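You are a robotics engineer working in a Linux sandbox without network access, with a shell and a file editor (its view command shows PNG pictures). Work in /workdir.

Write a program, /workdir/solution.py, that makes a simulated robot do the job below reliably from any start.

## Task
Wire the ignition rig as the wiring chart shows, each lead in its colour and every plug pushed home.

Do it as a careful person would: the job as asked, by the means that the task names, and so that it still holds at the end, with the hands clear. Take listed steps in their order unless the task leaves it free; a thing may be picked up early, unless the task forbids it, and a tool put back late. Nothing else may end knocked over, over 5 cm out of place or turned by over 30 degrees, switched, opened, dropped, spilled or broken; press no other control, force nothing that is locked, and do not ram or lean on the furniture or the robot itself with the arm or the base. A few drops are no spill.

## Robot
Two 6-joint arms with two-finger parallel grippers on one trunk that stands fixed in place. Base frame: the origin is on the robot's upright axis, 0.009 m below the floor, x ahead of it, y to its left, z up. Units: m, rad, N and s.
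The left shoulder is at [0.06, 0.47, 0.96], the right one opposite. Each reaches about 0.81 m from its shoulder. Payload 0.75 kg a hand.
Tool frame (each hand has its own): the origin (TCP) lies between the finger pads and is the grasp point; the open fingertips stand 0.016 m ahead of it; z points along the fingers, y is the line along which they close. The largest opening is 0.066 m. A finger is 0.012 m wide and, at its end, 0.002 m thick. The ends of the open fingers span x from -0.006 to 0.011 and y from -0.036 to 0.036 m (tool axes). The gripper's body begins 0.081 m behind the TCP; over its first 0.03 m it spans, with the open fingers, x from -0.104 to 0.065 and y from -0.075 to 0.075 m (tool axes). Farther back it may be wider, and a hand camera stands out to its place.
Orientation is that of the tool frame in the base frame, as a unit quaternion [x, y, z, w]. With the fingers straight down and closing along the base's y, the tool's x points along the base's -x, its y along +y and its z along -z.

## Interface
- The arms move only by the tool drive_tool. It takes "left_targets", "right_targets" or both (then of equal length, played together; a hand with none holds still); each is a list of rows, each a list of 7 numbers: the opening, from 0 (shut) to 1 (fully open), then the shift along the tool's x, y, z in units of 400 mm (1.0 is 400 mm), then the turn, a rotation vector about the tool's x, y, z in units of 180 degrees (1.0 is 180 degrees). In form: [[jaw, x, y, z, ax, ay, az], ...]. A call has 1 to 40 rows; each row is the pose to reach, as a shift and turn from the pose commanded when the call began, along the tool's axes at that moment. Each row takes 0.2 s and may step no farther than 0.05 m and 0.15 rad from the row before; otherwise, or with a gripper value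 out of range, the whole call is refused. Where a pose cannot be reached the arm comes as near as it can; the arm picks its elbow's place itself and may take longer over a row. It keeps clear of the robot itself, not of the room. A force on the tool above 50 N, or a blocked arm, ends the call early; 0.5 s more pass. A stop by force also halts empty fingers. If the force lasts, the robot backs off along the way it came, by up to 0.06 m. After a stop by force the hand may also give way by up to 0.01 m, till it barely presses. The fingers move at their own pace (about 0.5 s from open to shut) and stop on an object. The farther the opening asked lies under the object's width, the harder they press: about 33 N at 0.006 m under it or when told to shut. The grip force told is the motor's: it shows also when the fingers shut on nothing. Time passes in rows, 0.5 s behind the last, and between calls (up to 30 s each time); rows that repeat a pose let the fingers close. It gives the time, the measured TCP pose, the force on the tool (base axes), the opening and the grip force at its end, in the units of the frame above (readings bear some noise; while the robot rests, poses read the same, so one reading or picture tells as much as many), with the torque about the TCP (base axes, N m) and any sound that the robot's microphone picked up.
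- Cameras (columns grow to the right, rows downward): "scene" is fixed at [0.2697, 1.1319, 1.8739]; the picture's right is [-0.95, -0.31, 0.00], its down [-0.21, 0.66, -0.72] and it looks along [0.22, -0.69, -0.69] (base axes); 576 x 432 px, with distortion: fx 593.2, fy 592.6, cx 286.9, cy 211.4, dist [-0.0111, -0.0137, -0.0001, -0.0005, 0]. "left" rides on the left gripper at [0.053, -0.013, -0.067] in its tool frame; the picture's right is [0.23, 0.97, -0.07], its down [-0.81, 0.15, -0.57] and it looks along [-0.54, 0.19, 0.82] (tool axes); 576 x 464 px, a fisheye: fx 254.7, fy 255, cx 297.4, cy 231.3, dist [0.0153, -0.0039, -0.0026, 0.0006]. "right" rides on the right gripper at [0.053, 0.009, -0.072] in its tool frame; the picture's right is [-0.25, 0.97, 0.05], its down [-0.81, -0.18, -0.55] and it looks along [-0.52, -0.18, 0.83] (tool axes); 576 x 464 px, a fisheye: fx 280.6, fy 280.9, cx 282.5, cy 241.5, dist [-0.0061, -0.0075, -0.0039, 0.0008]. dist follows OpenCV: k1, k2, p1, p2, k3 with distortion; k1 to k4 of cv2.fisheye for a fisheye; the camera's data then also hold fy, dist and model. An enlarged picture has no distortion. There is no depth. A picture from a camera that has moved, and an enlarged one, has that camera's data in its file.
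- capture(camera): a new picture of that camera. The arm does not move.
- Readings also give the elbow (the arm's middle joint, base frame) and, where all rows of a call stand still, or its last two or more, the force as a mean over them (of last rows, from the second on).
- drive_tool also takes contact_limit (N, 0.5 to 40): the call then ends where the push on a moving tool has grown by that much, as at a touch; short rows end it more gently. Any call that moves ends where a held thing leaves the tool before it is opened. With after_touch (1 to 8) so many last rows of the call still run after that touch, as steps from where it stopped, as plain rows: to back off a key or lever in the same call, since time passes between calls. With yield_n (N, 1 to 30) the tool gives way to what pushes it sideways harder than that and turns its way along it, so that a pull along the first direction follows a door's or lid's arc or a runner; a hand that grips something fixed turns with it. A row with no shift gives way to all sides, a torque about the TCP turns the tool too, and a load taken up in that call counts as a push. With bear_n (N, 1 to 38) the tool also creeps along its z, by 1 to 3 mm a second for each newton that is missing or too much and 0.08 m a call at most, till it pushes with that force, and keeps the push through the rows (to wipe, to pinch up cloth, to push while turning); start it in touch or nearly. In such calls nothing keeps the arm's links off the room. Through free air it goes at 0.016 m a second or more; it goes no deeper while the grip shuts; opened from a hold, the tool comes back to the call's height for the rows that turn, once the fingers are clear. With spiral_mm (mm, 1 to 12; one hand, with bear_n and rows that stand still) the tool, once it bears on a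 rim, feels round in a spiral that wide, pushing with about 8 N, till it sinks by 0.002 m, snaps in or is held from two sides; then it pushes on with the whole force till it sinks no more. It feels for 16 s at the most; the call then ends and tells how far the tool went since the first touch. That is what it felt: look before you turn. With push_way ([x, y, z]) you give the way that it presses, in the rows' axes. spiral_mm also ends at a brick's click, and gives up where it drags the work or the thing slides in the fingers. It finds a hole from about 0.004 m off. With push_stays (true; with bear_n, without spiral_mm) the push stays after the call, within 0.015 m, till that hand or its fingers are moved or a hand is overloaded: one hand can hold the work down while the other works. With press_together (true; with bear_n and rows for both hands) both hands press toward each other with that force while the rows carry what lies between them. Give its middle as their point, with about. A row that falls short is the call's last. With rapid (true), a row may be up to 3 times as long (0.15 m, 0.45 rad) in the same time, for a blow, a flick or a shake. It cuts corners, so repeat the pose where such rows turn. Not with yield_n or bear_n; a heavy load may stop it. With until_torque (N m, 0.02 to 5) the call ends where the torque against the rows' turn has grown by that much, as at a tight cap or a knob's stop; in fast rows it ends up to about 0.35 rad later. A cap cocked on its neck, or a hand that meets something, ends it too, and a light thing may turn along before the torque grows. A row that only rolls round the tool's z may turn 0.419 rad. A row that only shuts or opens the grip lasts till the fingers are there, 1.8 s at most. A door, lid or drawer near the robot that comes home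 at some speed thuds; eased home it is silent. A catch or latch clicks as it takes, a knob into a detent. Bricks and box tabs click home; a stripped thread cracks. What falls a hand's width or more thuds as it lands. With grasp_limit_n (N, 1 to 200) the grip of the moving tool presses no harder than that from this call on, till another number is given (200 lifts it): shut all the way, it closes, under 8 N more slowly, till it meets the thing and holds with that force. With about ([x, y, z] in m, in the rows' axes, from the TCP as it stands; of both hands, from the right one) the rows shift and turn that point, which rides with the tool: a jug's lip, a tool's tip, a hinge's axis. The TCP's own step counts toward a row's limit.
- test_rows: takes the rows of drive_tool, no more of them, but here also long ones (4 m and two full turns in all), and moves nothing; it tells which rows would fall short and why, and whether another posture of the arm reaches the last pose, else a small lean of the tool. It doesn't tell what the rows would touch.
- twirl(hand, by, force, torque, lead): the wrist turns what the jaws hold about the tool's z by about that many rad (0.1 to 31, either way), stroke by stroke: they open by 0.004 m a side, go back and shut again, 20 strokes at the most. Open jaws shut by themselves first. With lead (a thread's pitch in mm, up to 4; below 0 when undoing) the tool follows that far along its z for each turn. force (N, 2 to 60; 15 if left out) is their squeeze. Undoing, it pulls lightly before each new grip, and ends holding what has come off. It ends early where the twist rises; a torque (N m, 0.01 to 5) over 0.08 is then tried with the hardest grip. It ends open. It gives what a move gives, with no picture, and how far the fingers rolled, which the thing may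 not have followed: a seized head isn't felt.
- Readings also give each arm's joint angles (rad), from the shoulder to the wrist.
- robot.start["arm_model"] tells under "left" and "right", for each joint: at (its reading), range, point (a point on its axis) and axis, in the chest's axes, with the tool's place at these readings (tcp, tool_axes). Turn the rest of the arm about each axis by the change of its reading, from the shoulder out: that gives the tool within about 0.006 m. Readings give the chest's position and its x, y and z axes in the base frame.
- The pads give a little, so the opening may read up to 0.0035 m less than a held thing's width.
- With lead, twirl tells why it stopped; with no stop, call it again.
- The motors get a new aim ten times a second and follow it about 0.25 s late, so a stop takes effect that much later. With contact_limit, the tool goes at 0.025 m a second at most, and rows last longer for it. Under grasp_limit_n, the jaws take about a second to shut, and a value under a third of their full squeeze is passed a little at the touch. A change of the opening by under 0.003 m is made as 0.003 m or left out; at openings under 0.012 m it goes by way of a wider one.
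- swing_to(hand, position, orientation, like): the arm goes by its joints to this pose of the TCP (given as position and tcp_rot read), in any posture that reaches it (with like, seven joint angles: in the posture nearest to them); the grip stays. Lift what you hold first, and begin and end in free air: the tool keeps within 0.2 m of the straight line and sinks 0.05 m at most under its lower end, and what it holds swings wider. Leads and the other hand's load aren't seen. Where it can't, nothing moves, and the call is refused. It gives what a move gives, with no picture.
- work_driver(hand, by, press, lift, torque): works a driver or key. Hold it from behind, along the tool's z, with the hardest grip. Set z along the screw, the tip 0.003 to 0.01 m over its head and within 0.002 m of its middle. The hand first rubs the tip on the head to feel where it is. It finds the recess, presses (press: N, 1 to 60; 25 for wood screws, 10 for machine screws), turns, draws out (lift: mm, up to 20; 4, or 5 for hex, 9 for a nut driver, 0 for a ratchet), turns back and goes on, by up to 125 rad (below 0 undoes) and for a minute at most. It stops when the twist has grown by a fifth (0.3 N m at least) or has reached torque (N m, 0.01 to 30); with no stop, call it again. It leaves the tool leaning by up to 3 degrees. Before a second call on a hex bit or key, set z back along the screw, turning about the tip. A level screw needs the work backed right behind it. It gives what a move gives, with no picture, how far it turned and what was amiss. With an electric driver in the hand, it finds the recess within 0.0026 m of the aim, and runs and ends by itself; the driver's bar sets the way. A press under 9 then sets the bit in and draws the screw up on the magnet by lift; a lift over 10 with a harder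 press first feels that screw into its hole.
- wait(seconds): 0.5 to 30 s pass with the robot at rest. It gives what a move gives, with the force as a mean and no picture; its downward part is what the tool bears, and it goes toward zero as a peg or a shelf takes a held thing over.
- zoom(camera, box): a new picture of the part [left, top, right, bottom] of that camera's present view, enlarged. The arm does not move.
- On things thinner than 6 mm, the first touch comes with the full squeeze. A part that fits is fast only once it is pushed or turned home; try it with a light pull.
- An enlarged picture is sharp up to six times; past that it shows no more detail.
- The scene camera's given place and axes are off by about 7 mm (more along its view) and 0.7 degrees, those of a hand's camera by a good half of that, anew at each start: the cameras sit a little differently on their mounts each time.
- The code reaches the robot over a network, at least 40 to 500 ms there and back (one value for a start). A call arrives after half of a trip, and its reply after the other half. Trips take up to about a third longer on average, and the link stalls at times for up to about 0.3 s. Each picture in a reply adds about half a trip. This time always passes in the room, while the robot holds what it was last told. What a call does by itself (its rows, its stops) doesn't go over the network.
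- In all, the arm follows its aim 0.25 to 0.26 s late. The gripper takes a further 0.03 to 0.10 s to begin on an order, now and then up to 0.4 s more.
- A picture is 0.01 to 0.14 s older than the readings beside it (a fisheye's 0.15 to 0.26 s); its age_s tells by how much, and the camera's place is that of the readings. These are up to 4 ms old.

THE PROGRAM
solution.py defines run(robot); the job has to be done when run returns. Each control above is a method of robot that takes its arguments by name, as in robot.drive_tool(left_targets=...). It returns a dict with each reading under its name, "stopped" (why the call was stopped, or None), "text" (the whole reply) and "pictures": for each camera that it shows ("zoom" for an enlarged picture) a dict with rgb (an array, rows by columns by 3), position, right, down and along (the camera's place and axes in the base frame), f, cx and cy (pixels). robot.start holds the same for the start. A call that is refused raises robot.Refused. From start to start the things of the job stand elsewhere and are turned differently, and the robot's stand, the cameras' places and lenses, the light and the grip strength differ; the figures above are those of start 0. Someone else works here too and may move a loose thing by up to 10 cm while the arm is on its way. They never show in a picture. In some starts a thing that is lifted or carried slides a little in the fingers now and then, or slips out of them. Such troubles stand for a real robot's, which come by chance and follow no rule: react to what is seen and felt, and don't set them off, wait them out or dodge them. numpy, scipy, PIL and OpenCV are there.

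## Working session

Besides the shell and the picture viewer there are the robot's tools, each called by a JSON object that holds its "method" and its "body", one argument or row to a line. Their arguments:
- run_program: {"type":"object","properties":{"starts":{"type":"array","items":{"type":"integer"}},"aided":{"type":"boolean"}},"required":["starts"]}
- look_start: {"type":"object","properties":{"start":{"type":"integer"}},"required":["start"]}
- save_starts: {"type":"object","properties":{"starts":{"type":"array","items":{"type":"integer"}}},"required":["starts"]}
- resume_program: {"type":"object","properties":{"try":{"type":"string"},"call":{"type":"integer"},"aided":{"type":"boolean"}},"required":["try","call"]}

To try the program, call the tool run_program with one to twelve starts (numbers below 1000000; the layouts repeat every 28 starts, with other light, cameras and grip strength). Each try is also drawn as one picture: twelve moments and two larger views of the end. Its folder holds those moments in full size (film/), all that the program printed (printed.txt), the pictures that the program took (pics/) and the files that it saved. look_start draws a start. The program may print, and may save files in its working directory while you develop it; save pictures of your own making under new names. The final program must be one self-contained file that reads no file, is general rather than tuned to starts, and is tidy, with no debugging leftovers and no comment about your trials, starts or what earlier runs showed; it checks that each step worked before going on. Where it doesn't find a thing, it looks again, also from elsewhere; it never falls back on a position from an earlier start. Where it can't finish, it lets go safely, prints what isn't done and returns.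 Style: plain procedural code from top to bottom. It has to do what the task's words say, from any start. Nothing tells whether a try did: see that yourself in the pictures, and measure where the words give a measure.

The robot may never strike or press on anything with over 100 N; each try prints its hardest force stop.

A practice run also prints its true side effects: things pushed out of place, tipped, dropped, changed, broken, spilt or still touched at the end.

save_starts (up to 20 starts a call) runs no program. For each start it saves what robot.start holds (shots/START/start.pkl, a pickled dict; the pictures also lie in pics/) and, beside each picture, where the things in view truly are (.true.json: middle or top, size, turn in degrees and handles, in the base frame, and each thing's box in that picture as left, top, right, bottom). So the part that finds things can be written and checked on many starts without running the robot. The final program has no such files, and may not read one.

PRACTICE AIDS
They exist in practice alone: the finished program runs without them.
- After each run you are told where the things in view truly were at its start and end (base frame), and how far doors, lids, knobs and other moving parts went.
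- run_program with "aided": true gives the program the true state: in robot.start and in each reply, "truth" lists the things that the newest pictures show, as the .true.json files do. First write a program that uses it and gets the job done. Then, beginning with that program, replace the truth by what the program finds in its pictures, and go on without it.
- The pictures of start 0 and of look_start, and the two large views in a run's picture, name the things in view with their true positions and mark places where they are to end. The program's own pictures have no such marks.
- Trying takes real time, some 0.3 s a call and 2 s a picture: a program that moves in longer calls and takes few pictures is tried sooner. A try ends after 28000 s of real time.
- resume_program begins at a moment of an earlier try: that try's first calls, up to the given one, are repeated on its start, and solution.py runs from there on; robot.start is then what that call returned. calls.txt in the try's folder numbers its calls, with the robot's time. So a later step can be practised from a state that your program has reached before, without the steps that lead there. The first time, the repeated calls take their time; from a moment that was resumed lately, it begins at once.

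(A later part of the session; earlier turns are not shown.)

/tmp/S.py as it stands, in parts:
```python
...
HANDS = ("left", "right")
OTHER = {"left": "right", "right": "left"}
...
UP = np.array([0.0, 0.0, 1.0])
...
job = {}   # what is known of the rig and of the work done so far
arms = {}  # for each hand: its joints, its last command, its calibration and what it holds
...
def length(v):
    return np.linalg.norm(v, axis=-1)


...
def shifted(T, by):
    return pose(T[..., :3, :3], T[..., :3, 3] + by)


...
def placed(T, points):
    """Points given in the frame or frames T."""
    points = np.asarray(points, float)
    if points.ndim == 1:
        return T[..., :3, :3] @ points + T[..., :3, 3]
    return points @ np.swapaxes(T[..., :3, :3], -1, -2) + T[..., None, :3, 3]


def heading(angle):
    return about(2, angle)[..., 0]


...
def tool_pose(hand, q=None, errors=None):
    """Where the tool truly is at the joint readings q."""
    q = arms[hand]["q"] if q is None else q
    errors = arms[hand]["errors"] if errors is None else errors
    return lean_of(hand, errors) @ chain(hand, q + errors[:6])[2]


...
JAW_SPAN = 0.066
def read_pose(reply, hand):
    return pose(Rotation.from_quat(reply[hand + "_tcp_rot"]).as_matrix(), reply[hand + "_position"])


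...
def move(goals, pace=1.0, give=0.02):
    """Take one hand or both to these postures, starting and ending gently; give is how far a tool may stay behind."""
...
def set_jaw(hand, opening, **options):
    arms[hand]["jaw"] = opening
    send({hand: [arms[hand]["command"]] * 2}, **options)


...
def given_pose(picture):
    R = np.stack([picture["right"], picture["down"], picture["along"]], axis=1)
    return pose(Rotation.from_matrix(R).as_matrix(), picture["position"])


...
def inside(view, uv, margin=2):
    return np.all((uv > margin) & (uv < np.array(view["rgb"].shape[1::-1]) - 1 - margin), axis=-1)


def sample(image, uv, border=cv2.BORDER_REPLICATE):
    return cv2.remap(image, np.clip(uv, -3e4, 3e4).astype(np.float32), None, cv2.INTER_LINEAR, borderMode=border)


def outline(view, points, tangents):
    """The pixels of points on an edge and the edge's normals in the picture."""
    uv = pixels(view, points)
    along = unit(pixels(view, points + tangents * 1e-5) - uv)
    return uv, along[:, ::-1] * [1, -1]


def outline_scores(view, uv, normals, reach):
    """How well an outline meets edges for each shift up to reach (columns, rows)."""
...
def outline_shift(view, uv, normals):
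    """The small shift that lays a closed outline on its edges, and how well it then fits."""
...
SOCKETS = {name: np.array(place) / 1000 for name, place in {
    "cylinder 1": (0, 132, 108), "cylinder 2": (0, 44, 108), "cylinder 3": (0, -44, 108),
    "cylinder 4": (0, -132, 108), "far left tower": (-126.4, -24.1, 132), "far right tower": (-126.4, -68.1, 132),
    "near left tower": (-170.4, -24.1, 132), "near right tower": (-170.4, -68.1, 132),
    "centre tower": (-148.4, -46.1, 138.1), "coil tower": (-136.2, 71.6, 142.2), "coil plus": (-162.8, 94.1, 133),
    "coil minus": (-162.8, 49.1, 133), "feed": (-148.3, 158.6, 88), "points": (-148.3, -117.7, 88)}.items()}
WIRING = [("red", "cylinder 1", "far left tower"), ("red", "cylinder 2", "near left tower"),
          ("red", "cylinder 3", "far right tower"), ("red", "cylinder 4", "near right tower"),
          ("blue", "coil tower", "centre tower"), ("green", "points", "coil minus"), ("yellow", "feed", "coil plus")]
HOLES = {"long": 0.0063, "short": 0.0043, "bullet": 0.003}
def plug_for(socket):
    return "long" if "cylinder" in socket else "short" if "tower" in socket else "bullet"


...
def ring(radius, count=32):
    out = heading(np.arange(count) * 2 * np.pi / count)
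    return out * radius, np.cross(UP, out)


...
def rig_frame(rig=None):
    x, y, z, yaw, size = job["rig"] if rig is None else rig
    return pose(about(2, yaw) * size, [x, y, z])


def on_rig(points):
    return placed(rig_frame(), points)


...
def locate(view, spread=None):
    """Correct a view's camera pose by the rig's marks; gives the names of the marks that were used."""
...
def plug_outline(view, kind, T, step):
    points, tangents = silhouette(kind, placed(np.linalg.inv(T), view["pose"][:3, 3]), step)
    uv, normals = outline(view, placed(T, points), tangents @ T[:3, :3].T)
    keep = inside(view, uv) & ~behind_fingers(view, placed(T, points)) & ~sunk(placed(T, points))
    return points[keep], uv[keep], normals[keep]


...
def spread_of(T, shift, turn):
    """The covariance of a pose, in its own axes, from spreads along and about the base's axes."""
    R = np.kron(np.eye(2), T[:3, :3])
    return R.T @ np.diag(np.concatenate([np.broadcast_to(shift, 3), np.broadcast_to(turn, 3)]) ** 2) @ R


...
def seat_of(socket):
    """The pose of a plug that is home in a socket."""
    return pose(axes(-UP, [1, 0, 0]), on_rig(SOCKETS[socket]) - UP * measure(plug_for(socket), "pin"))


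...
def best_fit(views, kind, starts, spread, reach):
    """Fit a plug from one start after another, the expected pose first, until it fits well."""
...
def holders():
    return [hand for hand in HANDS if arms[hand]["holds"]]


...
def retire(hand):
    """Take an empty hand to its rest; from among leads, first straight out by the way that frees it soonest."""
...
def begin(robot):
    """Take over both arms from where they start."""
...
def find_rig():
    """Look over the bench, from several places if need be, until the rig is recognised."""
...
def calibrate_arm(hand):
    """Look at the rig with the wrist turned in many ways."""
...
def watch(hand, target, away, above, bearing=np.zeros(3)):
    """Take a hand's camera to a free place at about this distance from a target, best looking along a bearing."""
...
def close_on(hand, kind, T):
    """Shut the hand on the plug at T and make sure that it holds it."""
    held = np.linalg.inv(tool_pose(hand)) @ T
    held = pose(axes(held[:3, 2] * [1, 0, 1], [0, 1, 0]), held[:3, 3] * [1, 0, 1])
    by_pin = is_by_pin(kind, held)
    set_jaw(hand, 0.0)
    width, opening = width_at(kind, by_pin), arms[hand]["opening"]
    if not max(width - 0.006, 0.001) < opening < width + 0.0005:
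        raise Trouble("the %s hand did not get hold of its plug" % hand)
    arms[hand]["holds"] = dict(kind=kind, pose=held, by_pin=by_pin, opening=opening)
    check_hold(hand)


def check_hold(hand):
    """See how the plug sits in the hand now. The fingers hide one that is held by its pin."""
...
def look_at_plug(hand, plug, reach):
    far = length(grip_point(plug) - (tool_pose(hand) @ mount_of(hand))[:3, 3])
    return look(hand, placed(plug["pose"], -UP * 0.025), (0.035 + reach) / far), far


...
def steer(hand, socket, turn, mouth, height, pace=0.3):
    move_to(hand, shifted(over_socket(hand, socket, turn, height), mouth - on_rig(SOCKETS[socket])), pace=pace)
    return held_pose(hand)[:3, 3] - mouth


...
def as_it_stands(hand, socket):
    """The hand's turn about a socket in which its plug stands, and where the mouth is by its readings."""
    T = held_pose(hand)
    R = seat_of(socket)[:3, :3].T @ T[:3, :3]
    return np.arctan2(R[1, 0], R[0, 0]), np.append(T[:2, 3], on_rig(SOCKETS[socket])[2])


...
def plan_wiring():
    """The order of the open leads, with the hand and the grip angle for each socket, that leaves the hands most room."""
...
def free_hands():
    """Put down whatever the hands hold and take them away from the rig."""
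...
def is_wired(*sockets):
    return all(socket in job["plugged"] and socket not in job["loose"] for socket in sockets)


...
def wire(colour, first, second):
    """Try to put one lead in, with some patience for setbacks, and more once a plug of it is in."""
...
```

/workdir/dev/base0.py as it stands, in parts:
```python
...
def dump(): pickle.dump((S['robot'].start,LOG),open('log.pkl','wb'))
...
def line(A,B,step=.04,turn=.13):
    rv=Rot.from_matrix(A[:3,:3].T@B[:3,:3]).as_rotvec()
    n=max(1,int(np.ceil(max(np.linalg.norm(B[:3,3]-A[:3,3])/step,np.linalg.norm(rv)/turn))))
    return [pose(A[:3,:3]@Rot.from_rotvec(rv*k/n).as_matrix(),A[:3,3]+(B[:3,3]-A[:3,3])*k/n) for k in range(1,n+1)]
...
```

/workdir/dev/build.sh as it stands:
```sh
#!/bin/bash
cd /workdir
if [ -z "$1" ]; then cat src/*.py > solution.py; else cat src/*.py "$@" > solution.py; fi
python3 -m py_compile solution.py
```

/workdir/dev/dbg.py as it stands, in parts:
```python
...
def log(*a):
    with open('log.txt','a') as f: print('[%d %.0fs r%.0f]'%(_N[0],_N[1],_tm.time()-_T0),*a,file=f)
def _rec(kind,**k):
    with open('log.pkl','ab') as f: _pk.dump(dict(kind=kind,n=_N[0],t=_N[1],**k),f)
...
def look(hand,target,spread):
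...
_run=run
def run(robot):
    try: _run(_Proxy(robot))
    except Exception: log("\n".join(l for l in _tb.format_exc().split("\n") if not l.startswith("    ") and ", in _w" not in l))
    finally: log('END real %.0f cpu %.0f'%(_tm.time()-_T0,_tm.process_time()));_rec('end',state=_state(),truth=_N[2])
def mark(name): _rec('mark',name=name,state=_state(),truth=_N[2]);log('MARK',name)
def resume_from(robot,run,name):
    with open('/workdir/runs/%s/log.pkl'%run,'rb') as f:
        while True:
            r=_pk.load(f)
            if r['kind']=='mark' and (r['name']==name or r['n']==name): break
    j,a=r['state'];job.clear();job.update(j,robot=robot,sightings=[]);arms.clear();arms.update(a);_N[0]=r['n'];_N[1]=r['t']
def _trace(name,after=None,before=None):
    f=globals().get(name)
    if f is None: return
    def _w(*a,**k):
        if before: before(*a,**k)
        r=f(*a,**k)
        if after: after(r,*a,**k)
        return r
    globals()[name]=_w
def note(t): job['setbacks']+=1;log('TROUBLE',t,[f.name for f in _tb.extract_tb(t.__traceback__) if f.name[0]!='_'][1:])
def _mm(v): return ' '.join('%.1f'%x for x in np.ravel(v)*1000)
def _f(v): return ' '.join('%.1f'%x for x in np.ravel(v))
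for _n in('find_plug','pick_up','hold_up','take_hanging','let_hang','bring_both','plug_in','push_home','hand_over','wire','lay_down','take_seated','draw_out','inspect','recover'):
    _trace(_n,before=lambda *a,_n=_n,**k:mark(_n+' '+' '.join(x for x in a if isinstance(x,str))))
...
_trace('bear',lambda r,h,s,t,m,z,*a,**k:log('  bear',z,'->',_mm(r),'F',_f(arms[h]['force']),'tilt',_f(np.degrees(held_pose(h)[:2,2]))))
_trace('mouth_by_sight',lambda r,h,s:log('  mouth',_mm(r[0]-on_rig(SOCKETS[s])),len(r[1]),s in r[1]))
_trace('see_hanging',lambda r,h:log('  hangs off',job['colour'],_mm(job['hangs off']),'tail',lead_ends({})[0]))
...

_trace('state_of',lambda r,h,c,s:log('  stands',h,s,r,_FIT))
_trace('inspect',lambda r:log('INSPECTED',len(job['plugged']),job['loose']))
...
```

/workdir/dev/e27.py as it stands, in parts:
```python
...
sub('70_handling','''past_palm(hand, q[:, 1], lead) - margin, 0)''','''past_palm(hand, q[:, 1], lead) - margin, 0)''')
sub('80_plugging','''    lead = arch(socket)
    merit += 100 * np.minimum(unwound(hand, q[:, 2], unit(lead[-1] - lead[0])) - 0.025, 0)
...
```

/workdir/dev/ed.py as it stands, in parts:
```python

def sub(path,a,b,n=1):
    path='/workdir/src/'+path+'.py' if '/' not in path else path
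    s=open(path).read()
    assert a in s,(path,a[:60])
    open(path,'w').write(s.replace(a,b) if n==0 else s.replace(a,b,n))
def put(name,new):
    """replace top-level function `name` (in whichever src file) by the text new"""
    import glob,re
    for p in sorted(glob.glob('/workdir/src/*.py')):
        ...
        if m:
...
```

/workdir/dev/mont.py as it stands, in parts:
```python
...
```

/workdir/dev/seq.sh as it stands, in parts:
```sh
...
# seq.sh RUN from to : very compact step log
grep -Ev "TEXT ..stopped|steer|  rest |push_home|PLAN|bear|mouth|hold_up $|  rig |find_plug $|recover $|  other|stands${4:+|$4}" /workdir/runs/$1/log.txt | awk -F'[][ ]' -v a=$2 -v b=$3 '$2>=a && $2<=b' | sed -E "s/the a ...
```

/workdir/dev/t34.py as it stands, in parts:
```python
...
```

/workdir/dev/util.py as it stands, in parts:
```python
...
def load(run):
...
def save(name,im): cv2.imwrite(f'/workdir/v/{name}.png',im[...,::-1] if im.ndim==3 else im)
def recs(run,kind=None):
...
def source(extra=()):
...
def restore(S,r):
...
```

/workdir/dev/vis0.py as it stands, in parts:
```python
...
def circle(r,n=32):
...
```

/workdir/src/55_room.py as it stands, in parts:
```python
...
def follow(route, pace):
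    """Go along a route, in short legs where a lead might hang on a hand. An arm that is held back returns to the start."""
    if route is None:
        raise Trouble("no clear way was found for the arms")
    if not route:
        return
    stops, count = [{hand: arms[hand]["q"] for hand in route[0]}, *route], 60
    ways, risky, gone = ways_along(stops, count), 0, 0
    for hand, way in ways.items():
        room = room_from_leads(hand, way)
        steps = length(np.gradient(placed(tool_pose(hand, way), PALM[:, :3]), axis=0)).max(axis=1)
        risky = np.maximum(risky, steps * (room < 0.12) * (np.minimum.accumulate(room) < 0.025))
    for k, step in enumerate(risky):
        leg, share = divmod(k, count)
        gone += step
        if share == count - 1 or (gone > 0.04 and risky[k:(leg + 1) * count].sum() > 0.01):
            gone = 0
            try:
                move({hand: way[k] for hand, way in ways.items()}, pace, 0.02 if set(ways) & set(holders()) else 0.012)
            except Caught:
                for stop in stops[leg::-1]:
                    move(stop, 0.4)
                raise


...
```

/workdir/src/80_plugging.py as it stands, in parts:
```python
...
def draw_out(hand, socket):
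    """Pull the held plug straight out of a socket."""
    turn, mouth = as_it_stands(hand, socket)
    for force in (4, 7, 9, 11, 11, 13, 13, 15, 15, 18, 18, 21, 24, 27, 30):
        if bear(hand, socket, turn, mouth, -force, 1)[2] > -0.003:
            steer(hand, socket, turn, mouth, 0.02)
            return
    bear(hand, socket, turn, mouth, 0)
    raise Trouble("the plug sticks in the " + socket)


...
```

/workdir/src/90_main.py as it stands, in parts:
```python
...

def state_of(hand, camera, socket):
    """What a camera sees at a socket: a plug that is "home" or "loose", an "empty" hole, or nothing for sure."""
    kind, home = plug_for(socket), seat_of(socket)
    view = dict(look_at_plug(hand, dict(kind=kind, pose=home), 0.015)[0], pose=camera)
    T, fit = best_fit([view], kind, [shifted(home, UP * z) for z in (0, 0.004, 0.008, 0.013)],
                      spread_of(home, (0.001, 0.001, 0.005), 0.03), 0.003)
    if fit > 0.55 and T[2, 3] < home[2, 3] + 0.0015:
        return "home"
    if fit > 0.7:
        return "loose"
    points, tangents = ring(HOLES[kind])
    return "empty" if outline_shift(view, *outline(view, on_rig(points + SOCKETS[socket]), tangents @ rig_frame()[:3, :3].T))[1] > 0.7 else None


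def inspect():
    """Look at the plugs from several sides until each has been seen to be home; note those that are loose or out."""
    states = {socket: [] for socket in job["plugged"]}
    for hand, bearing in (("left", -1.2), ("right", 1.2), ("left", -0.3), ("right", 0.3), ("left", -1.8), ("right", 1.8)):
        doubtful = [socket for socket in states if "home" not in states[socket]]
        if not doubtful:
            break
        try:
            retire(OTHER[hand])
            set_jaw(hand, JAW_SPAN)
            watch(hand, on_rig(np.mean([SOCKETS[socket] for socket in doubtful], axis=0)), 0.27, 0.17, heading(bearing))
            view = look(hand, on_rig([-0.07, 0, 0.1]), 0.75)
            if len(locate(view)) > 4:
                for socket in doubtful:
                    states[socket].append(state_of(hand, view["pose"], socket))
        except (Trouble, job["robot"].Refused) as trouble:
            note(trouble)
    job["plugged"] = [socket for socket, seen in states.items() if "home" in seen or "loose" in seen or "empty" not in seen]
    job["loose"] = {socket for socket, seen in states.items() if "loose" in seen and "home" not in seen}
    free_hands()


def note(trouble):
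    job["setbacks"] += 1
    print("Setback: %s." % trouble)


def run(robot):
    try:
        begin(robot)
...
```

View /workdir/v/views.png

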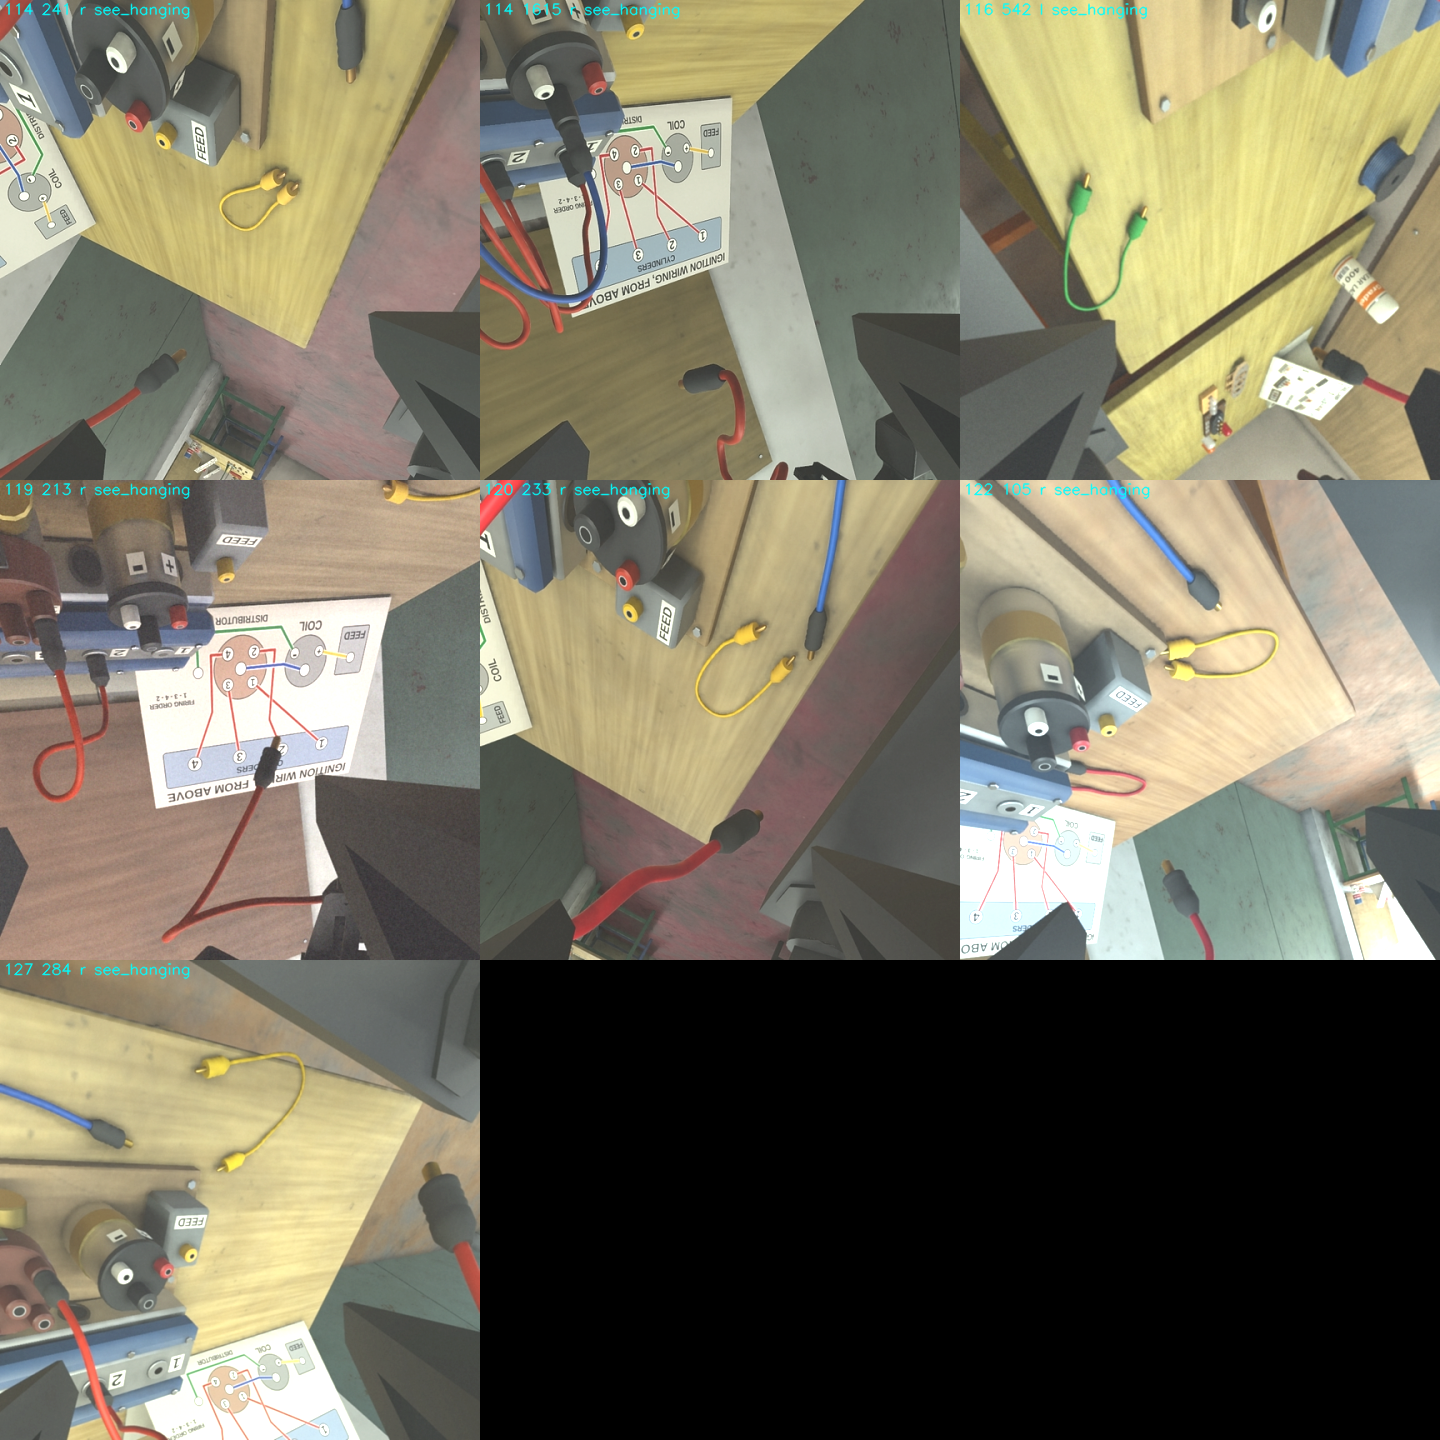

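```bash
cd /workdir; cat runs/024_*/log.txt | grep TROUBLE | sed -E 's/^\[[^]]*\] //; s/[-0-9.]+/N/g; s/ \[.*//' | cut -c1-110 | sort | uniq -c | sort -rn | head -30; for s in 113 114 116 120 122 125 127 134 121 138; do grep -h "stands" runs/024_start$s/log.txt | sed -E "s/^\[[^]]*\] +stands (left|right) //; s/[]['] *//g" | awk -v s=$s '{f=$NF;st=$(NF-1);$NF="";$(NF-1)="";n[$0]++;l[$0]=l[$0]" "f (st=="None"?"":substr(st,1,1))} END{printf "%s: ",s; for(k in n) if(n[k]>2) printf "%s%s | ",k,l[k]; print ""}'; done
```

```text
    347 TROUBLE row N steps farther than a row can; nothing moved
     45 TROUBLE the arm was stopped: stopped in row N (right hand): the force on the tool passed its limit at N N (the
     16 TROUBLE the right hand does not see the plug that it is to take
     16 TROUBLE the right arm fell short
     10 TROUBLE a plug is no longer where it was seen
      9 TROUBLE the hanging plug is not seen
      9 TROUBLE the arm was stopped: stopped in row N (left hand): the force on the tool passed its limit at N N (the 
      7 TROUBLE the hole of the cylinder N was not found
      5 TROUBLE the hole of the feed was not found
      3 TROUBLE the left hand did not get hold of its plug
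      3 TROUBLE the left arm fell short
      3 TROUBLE a plug could not be gripped deeply enough
      2 TROUBLE no clear way was found for the arms
      1 TROUBLE there is no room to take the hanging plug
      1 TROUBLE there is no room to hold a lead up
      1 TROUBLE the plug does not go home in the cylinder N
      1 TROUBLE the left hand does not see the plug that it is to take
      1 TROUBLE the hole of the points was not found
      1 TROUBLE the hole of the near right tower was not found
      1 TROUBLE the hole of the coil tower was not found
      1 TROUBLE the arm was stopped: stopped in row N (right hand): the arm was blocked; the commanded pose is now the
      1 TROUBLE the arm was stopped: stopped in row N (right hand): the arm was blocked (hand on something outside); t
      1 TROUBLE the arm was stopped: stopped in row N (left hand): the held thing left the tool; the commanded pose is
113: 
114: 
116: 
120: 
122: feed   0.00 0.27 0.95h | 
125: 
127: 
134: 
121: centre tower   0.49 0.29 0.82h | points   0.18 0.24 0.31 0.37 0.26 0.18 | 
138: far left tower   0.26 0.21 0.22 0.21 0.33 0.22 | 
```

```bash
cd /workdir/dev; cat > e29.py <<'E'
from ed import *
sub('55_room','''            gone = 0
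            try:
                move({hand: way[k] for hand, way in ways.items()}, pace, 0.02 if set(ways) & set(holders()) else 0.012)
''','''            gone, give = 0, 0.012 if risky[:k].any() and not set(ways) & set(holders()) else 0.02
            try:
                move({hand: way[k] for hand, way in ways.items()}, pace, give)
''')
put('state_of','''
def state_of(hand, camera, socket):
    """What a camera sees at a socket: a plug that is "home", "likely" home or "loose", an "empty" hole, or nothing."""
    kind, home = plug_for(socket), seat_of(socket)
    view = dict(look_at_plug(hand, dict(kind=kind, pose=home), 0.015)[0], pose=camera)
    T, fit = best_fit([view], kind, [shifted(home, UP * z) for z in (0, 0.004, 0.008, 0.013)],
                      spread_of(home, (0.001, 0.001, 0.005), 0.03), 0.003)
    if fit > 0.55 and T[2, 3] < home[2, 3] + 0.0015:
        return "home" if fit > 0.72 else "likely"
    if fit > 0.7:
        return "loose"
    points, tangents = ring(HOLES[kind])
    uv, normals = outline(view, on_rig(points + SOCKETS[socket]), tangents @ rig_frame()[:3, :3].T)
    if inside(view, uv).all():
        shift = np.array(cv2.minMaxLoc(outline_scores(view, uv, normals, (10, 10)))[3]) - 10
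        if outline_shift(view, uv + shift, normals)[1] > 0.7:
            return "empty"
    return None
''')
put('inspect','''
def inspect():
    """Look at the plugs from several sides until each has been seen to be home; note those that are loose or out."""
    states = {socket: [] for socket in job["plugged"]}
    for hand, bearing in (("left", -1.2), ("right", 1.2), ("left", -0.3), ("right", 0.3), ("left", -1.8), ("right", 1.8)):
        doubtful = [socket for socket, seen in states.items()
                    if "home" not in seen and max(map(seen.count, ("likely", "empty"))) < 2]
        if not doubtful:
            break
        try:
            retire(OTHER[hand])
            set_jaw(hand, JAW_SPAN)
            watch(hand, on_rig(np.mean([SOCKETS[socket] for socket in doubtful], axis=0)), 0.27, 0.17, heading(bearing))
            view = look(hand, on_rig([-0.07, 0, 0.1]), 0.75)
            if len(locate(view)) > 4:
                for socket in doubtful:
                    states[socket].append(state_of(hand, view["pose"], socket))
        except (Trouble, job["robot"].Refused) as trouble:
            note(trouble)
    for socket, seen in states.items():
        if "home" in seen or seen.count("likely") > seen.count("loose") + seen.count("empty"):
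            job["loose"].discard(socket)
        elif "loose" in seen:
            job["loose"].add(socket)
        elif "empty" in seen or len(seen) > 4:
            job["plugged"].remove(socket)
            job["loose"].discard(socket)
    free_hands()
''')
put('run','''
def run(robot):
    try:
        begin(robot)
        find_rig()
        for hand in HANDS:
            calibrate_arm(hand)
        for attempts in (3, 3, 2, 1, 1):
            if is_wired(*SOCKETS):
                break
            job["heard"] = ""
            for step in plan_wiring():
                for _ in range(attempts):
                    if wire(*step):
                        break
                if "pop" in job["heard"]:  # a plug has come out: see which before other leads are laid over it
                    break
            inspect()
    except (Trouble, robot.Refused) as trouble:
        note(trouble)
    for colour, a, b in WIRING:
        if not is_wired(a, b):
            print("Not done: the %s lead from the %s to the %s." % (colour, a, b))
''')
sub('80_plugging','''    turn, mouth = as_it_stands(hand, socket)
    for force in (4,''','''    (turn, mouth), heard = as_it_stands(hand, socket), job["heard"]
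    for force in (4,''')
sub('80_plugging','''            steer(hand, socket, turn, mouth, 0.02)
            return
''','''            steer(hand, socket, turn, mouth, 0.02)
            job["heard"] = heard
            return
''')
sub('/workdir/dev/dbg.py',"_trace('mouth_by_sight',lambda r,h,s:log('  mouth',_mm(r[0]-on_rig(SOCKETS[s])),len(r[1]),s in r[1]))","""_MK=[]
_trace('locate',lambda r,*a:_MK.__setitem__(slice(None),r))
_trace('mouth_by_sight',lambda r,h,s,o:log('  mouth',_mm(r-on_rig(SOCKETS[s])),len(_MK),s in _MK))
_trace('plug_in',before=lambda *a:log('  twist %.0f'%np.degrees(job['twist'])))""")
sub('/workdir/dev/dbg.py',"def note(t): job['setbacks']+=1;","""_SHOTS=[0]
def shot(who,cams=('scene',)):
    _SHOTS[0]+=1
    for c in cams if _SHOTS[0]<60 else ():
        if c=='scene':
            p=job['robot'].start['pictures']['scene'];d=on_rig([-.12,0,.17])-p['position'];u=np.array([d@p['right'],d@p['down']])/(d@p['along'])*p['f']+[p['cx'],p['cy']]
            p=job['robot'].zoom(camera=c,box=[int(v) for v in(*np.maximum(u-120,0),*np.minimum(u+120,[576,432]))])['pictures']['zoom']
        else: p=job['robot'].capture(camera=c)['pictures'][c]
        _rec('shot',who=[who],view=dict(hand=c,rgb=cv2.imencode('.png',p['rgb'])[1]))
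_trace('relax',before=lambda h:(log('RELAX',h,_f(arms[h]['force'])),shot('relax',('scene',h))))
_trace('push_home',lambda r,*a:shot('pushed'))
def note(t): job['setbacks']+=1;shot('trouble');""")
E
python e29.py; cat t29.py; cat names.py | head -30; ./build.sh; python names.py
```

```text
# pick views: replay survey + pick fits
from util import *
S=source();ims=[]
for run,n in (('024_start119',379),('024_start119',411),('024_start120',300),('024_start127',207),('024_start122',384)):
    V=[r for r in recs(run,'view') if r['n']<=n]
    k=max(i for i,r in enumerate(V) if r['who'][0]=='survey')
    v=restore(S,V[k]);plugs=S.plugs_on_bench(v,V[k]['target'])
    plug=min(plugs,key=lambda p:S.length(S.grip_point(p)-V[k+1]['target']))
    for r in V[k+1:]:
        v=restore(S,r);before=plug
        plug=S.refit_freely(v,S.refit(v,plug,(0.01,0.01,0.003),0.1,0.008 if r is V[k+1] else .003))
        print(run,r['n'],plug['kind'],round(plug['fit'],2),S.colour_of(v,plug['kind'],plug['pose']),(S.grip_point(plug)-S.grip_point(before))*1000,plug['pose'][:3,2].round(2),'h %.1f'%((S.grip_point(plug)[2]-S.bench())*1000))
    im=draw(S,v,[plug]);end=S.measure(plug['kind'],'length')
    for u in S.pixels(v,S.placed(plug['pose'],-S.UP*np.array([[end+.004],[end+.011]]))): cv2.circle(im,tuple(u.astype(int)),4,(0,255,0),-1)
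    ims.append(cv2.resize(im,(300,300),interpolation=cv2.INTER_AREA))
save('a',np.hstack(ims))
import symtable,builtins,glob,re
src=''.join(open(f).read() for f in sorted(glob.glob('/workdir/src/*.py')))
t=symtable.symtable(src,'s','exec');top={s.get_name() for s in t.get_symbols() if s.is_assigned() or s.is_imported() or s.is_namespace()}
def walk(t):
    for s in t.get_symbols():
        if s.is_global() and s.is_referenced() and s.get_name() not in top and not hasattr(builtins,s.get_name()): print('undefined',s.get_name(),t.get_name())
    for c in t.get_children(): walk(c)
walk(t)
print('unused',[n for n in top if len(re.findall(r'\b%s\b'%n,src))<2],'lines',src.count('\n'))
unused ['run'] lines 2277
```

```bash
cd /workdir/dev; ls src_024; cat > t35.py <<'E'
# check_hold: old vs new on logged views
from util import *
import types
S=source();O=types.ModuleType('O');exec(''.join(open(f).read() for f in sorted(glob.glob('src_024/*.py'))),O.__dict__)
out=[];ims=[]
for run in sys.argv[2:]:
    run='024_start'+run
    V=[r for r in recs(run,'view') if r['who'][0]=='check_hold' and r['n']<900]
    for r in V[::2]:
        res=[]
        for M in (O,S):
            v=restore(M,r);M.look=lambda *a:v;h=v['hand'];before=M.arms[h]['holds']['pose'].copy();F=[]
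            if not hasattr(M,'_fh'): M._fh=M.fit_held
            M.fit_held=lambda *a:(lambda x:(F.append(round(float(x[1]),2)),x)[1])(M._fh(*a))
            M.check_hold(h);res.append((M.arms[h]['holds']['pose'],F))
        d=S.length(res[0][0][:3,3]-res[1][0][:3,3])*1000;out.append((d,max(res[0][1]),max(res[1][1]),len(res[1][1])))
        if d>1.5:
            print(run[9:],r['n'],r['who'][1],'d %.1f'%d,[(np.round((p[:3,3]-before[:3,3])*1000,1).tolist(),F) for p,F in res])
            im=np.clip(v['rgb']*1.7,0,255).astype(np.uint8)
            for (p,F),c in zip(res,((255,0,0),(0,255,255))):
                for u in S.plug_outline(v,S.arms[h]['holds']['kind'],S.tool_pose(h)@p,.0012)[1]: cv2.circle(im,tuple(np.rint(u).astype(int)),1,c,-1)
            im=cv2.resize(im,(300,300),interpolation=cv2.INTER_AREA);cv2.putText(im,'%s %d'%(run[9:],r['n']),(3,14),0,.5,(255,255,0),1);ims.append(im)
out=np.array(out);print(len(out),np.percentile(out,[10,50,90],axis=0).round(2).T.tolist())
pickle.dump(ims,open('/tmp/ims%s.pkl'%sys.argv[1],'wb'))
E
(python t35.py a 119 115 113 > /tmp/a.txt 2>&1 &); python t35.py b 121 122 138; sleep 15; cat /tmp/a.txt; python t29.py
```

```text
10_head.py
20_arm.py
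30_pictures.py
40_rig.py
50_plugs.py
55_room.py
60_setup.py
70_handling.py
80_plugging.py
85_plan.py
90_main.py
121 619 push_home d 3.3 [([1.2, -0.5, -2.7], [0.88]), ([-0.1, 0.1, 0.2], [0.98])]
121 777 push_home d 1.5 [([-0.6, -0.0, 1.2], [0.7]), ([0.0, -0.0, -0.2], [0.8])]
121 781 push_home d 6.6 [([-0.1, -0.0, 0.2], [0.63]), ([3.7, 0.6, -5.1], [0.56, 0.7, 0.74])]
121 785 push_home d 6.7 [([2.0, -1.0, -5.3], [0.75]), ([-0.6, -0.3, 0.8], [0.67, 0.67])]
122 216 hand_over d 6.6 [([2.9, -2.1, -7.9], [0.92]), ([0.9, -0.8, -1.7], [0.79])]
122 366 close_on d 1.8 [([0.0, 0.0, 0.0], [0.44, 0.44]), ([1.6, -0.8, 0.3], [0.94])]
122 416 pick_up d 8.0 [([-3.0, 1.6, 7.2], [0.89]), ([0.0, -0.2, 0.1], [0.81])]
122 447 close_on d 4.2 [([0.2, 1.2, 3.9], [0.58]), ([1.1, 0.5, -0.2], [0.99])]
122 457 see_hanging d 3.6 [([-0.4, 0.4, 2.5], [0.72]), ([0.3, -0.1, -1.0], [0.87])]
122 494 find_hole d 2.1 [([4.1, -2.5, -13.0], [0.68]), ([3.7, -2.0, -11.0], [0.65, 0.83])]
122 844 close_on d 2.1 [([-1.2, 0.3, 1.9], [0.78]), ([-0.1, 0.0, 0.1], [0.79])]
138 340 close_on d 7.9 [([-3.1, 1.8, 7.1], [0.8]), ([0.1, 0.5, 0.0], [0.79])]
123 [[0.02, 0.13, 1.39], [0.69, 0.85, 0.95], [0.77, 0.93, 0.99], [1.0, 1.0, 1.0]]
024_start119 377 long 1.0 red [0.2777 0.7488 0.4505] [0.83 0.56 0.  ] h 10.8
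024_start119 379 long 0.95 red [-0.2004 -0.0852 -0.153 ] [ 0.83  0.56 -0.  ] h 10.6
024_start119 411 long 0.99 red [ 0.2787 -0.2674  1.4408] [-0.77  0.64 -0.01] h 11.0
024_start120 300 short 1.0 blue [-0.8598 -0.302   0.1711] [-0.19  0.98  0.01] h 7.9
024_start127 207 long 0.83 red [ 1.2092 -1.9172  0.9391] [-0.65 -0.75  0.1 ] h 15.5
024_start122 384 short 0.99 blue [-0.8404 -1.5546  0.4971] [ 0.22 -0.97  0.01] h 8.2
```

```bash
cd /workdir/dev; cat /tmp/a.txt; python - <<'E'
from util import *
ims=pickle.load(open('/tmp/imsb.pkl','rb'))+pickle.load(open('/tmp/imsa.pkl','rb'))
ims=ims[:24]
while len(ims)%6: ims.append(ims[0]*0)
save('views',np.vstack([np.hstack(ims[i:i+6]) for i in range(0,len(ims),6)]))
E
```

```text
119 72 close_on d 7.2 [([-2.0, -1.6, 6.7], [0.88]), ([0.0, 0.0, 0.0], [0.0, 0.31, 0.37])]
119 232 close_on d 4.0 [([-0.4, -0.8, 3.9], [0.86]), ([-0.1, 0.3, -0.0], [1.0])]
119 348 push_home d 1.9 [([-0.4, -0.6, 1.8], [0.81]), ([0.0, 0.0, 0.0], [0.0, 0.0, 0.0])]
119 487 push_home d 16.1 [([-0.2, -2.5, -15.9], [0.61]), ([0.0, 0.0, 0.0], [0.0, 0.0, 0.4])]
119 491 push_home d 5.1 [([3.5, -1.0, -3.5], [0.56]), ([0.0, 0.0, 0.0], [0.48, 0.55, 0.57])]
119 499 push_home d 3.2 [([-2.0, -0.4, 2.2], [0.65]), ([0.9, 0.7, 1.5], [0.49, 0.54, 0.47])]
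119 503 push_home d 1.6 [([0.0, 0.0, 0.0], [0.53, 0.46]), ([-1.3, -0.8, 0.0], [0.53, 0.55, 0.51])]
119 507 push_home d 5.8 [([-0.6, -0.1, -0.2], [0.57]), ([4.7, 0.6, 2.0], [0.52, 0.58, 0.62])]
119 511 push_home d 3.2 [([1.9, -0.3, 2.5], [0.64]), ([0.0, 0.0, 0.0], [0.5, 0.54, 0.58])]
119 515 push_home d 4.7 [([-0.1, 0.4, -1.2], [0.66]), ([4.5, 1.0, -0.5], [0.44, 0.59, 0.57])]
119 521 recover d 4.9 [([-0.9, 0.3, -1.5], [0.66]), ([2.9, 0.1, 1.5], [0.49, 0.63, 0.79])]
119 583 pick_up d 2.6 [([-1.5, -1.4, 1.6], [0.64]), ([0.0, 0.0, 0.0], [0.0, 0.0, 0.0])]
115 66 close_on d 1.7 [([-0.0, -0.2, 1.6], [0.81]), ([0.2, -0.4, -0.1], [0.91])]
115 284 close_on d 5.2 [([-1.4, 1.2, 4.9], [0.89]), ([-0.0, 0.2, -0.0], [0.8])]
115 339 close_on d 6.3 [([-3.3, 0.5, 5.4], [0.81]), ([0.1, -0.2, 0.1], [0.81])]
115 418 hand_over d 7.2 [([-2.5, 1.2, 5.3], [0.82]), ([0.5, -0.2, -1.1], [0.89])]
115 605 hand_over d 5.3 [([-3.8, -0.5, 4.3], [0.84]), ([-0.5, 0.0, 0.2], [0.79])]
113 594 hand_over d 4.1 [([-0.8, 0.7, 5.1], [0.83]), ([-0.4, -0.6, 1.2], [0.85])]
123 [[0.02, 0.13, 3.17], [0.61, 0.83, 0.96], [0.57, 0.89, 0.99], [1.0, 1.0, 3.0]]
```

View /workdir/v/views.png

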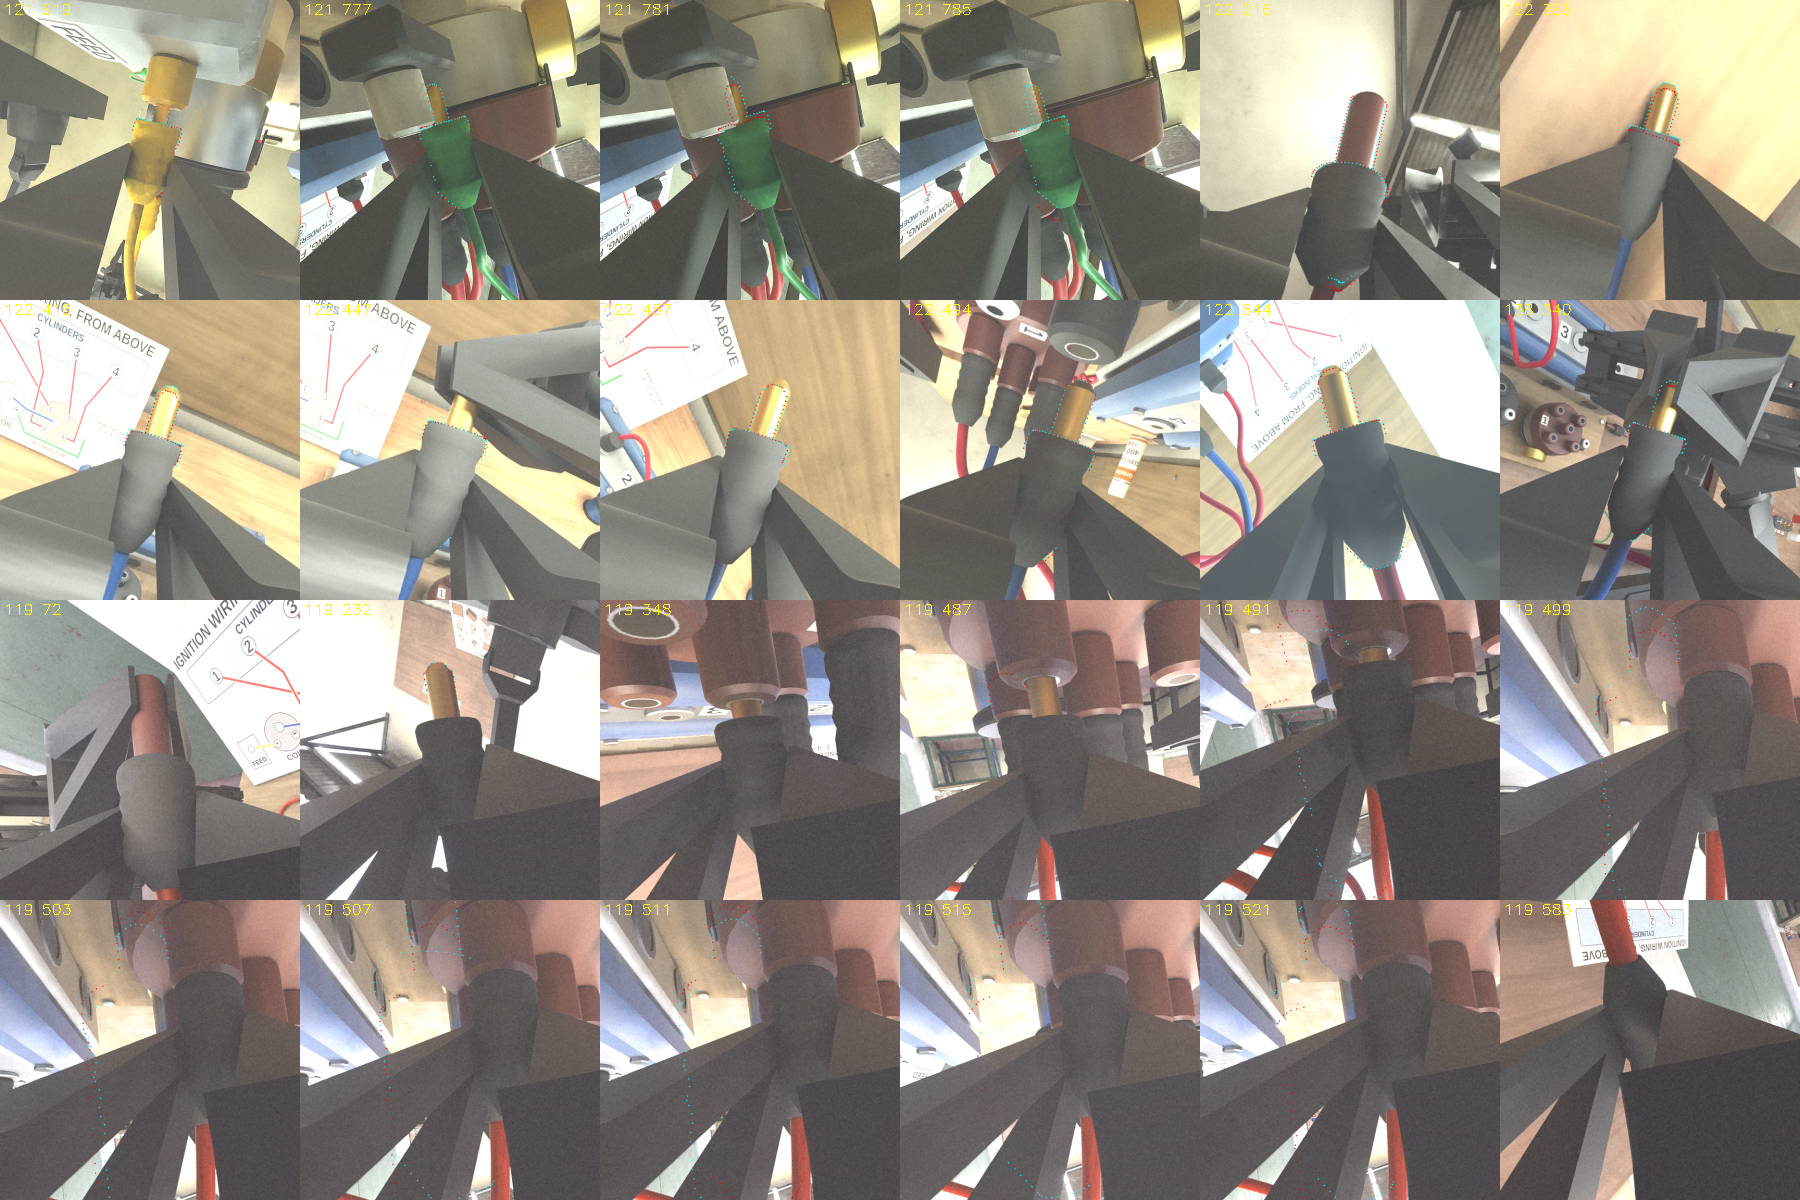

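```bash
cd /workdir/dev; python t34.py 024_start119:72,232,348,583,377,216 024_start122:416,384; python - <<'E'
from util import *
for s in (113,114,115,116,119,120,121,122,125,127,134,138):
    r=recs('024_start%d'%s,'mark')[3];print(s,[(r['state'][1][h]['mount'][:3,3]*1000).round() for h in('left','right')])
E
```

```text
113 [array([ 54., -14., -67.]), array([ 53.,  12., -67.])]
114 [array([ 56., -10., -69.]), array([ 49.,  17., -67.])]
115 [array([ 55., -17., -69.]), array([ 52.,  11., -68.])]
116 [array([ 45., -17., -67.]), array([ 50.,   6., -72.])]
119 [array([ 52., -12., -70.]), array([ 45.,  18., -69.])]
120 [array([ 45., -18., -69.]), array([ 55.,  13., -70.])]
121 [array([ 52., -12., -71.]), array([ 55.,  12., -71.])]
122 [array([ 52., -18., -72.]), array([ 51.,  10., -68.])]
125 [array([ 44., -15., -67.]), array([ 51.,  18., -69.])]
127 [array([ 51., -20., -71.]), array([ 52.,  16., -70.])]
134 [array([ 49., -10., -72.]), array([ 46.,  12., -67.])]
138 [array([ 52., -17., -72.]), array([ 48.,   9., -71.])]
```

View /workdir/v/views.png

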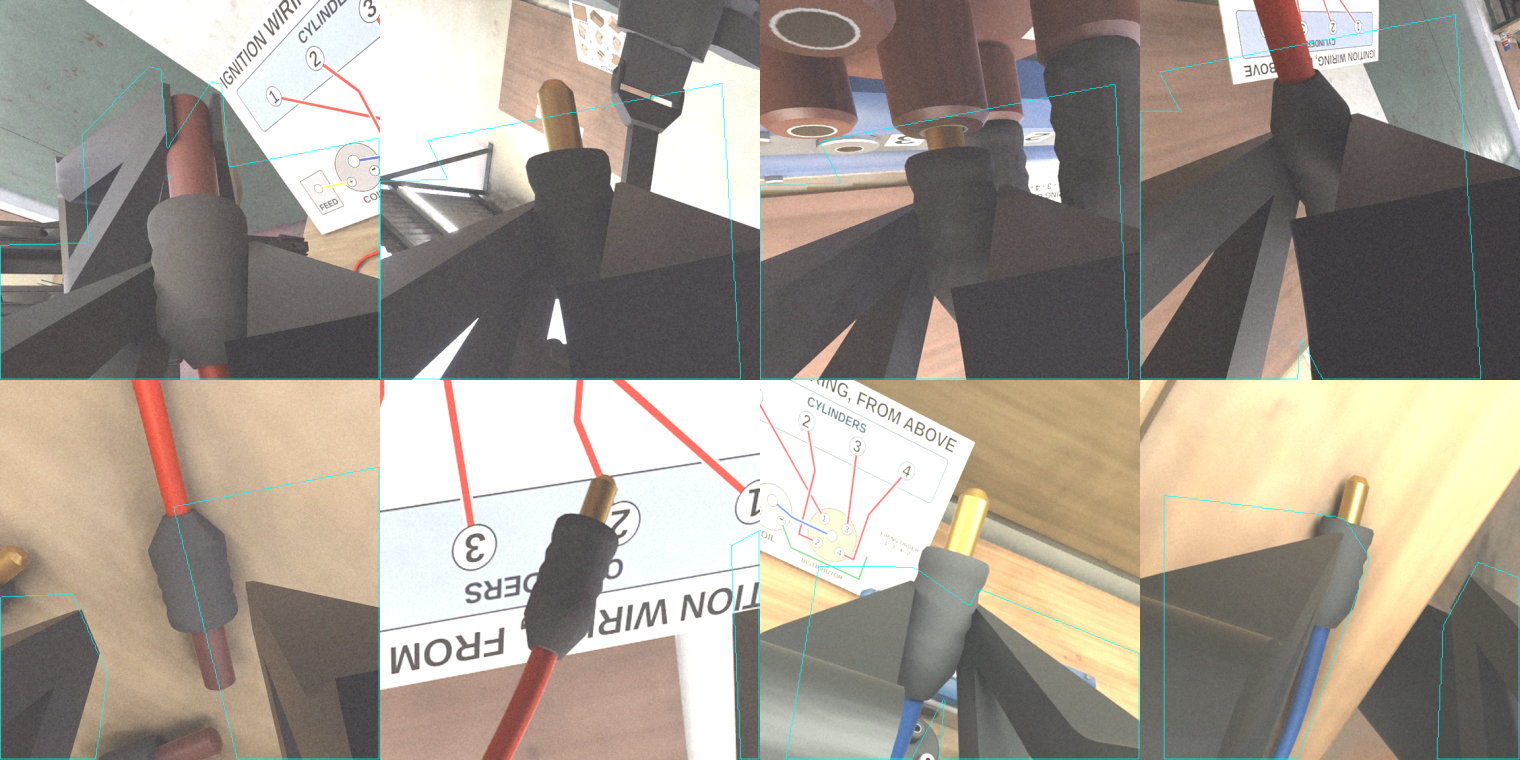

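```bash
cd /workdir/dev; python - <<'E'
from util import *
S=source();ims=[]
for s,h,side in ((0,'left',1),(0,'right',-1)):
    st=pickle.load(open('../shots/%d/start.pkl'%s,'rb'));p=st['pictures'][h]
    cam=np.linalg.inv(S.read_pose(st,h))@S.given_pose(p)
    z,x=np.meshgrid(np.arange(-.07,.03,.00015),np.arange(.045,-.04,-.00015))
    P=S.placed(np.linalg.inv(cam),np.dstack([x,x*0+side*st[h+'_opening']/2,z]))
    uv=cv2.fisheye.projectPoints(P.reshape(-1,1,3),np.zeros(3),np.zeros(3),np.array([[p['f'],0,p['cx']],[0,p['fy'],p['cy']],[0,0,1.]]),np.array(p['dist'],float))[0].reshape(*x.shape,2)
    im=np.clip(S.sample(p['rgb'],uv,cv2.BORDER_CONSTANT)*1.8,0,255).astype(np.uint8)
    for k in range(-7,3): c=int((k*.01+.07)/.00015);cv2.line(im,(c,0),(c,999),(0,255,255) if k else (255,0,0),1)
    for k in range(-3,5): c=int((.045-k*.01)/.00015);cv2.line(im,(0,c),(999,c),(0,255,255) if k else (255,0,0),1)
    ims.append(im)
save('views',np.hstack(ims))
E
```

```text
(no output)
```

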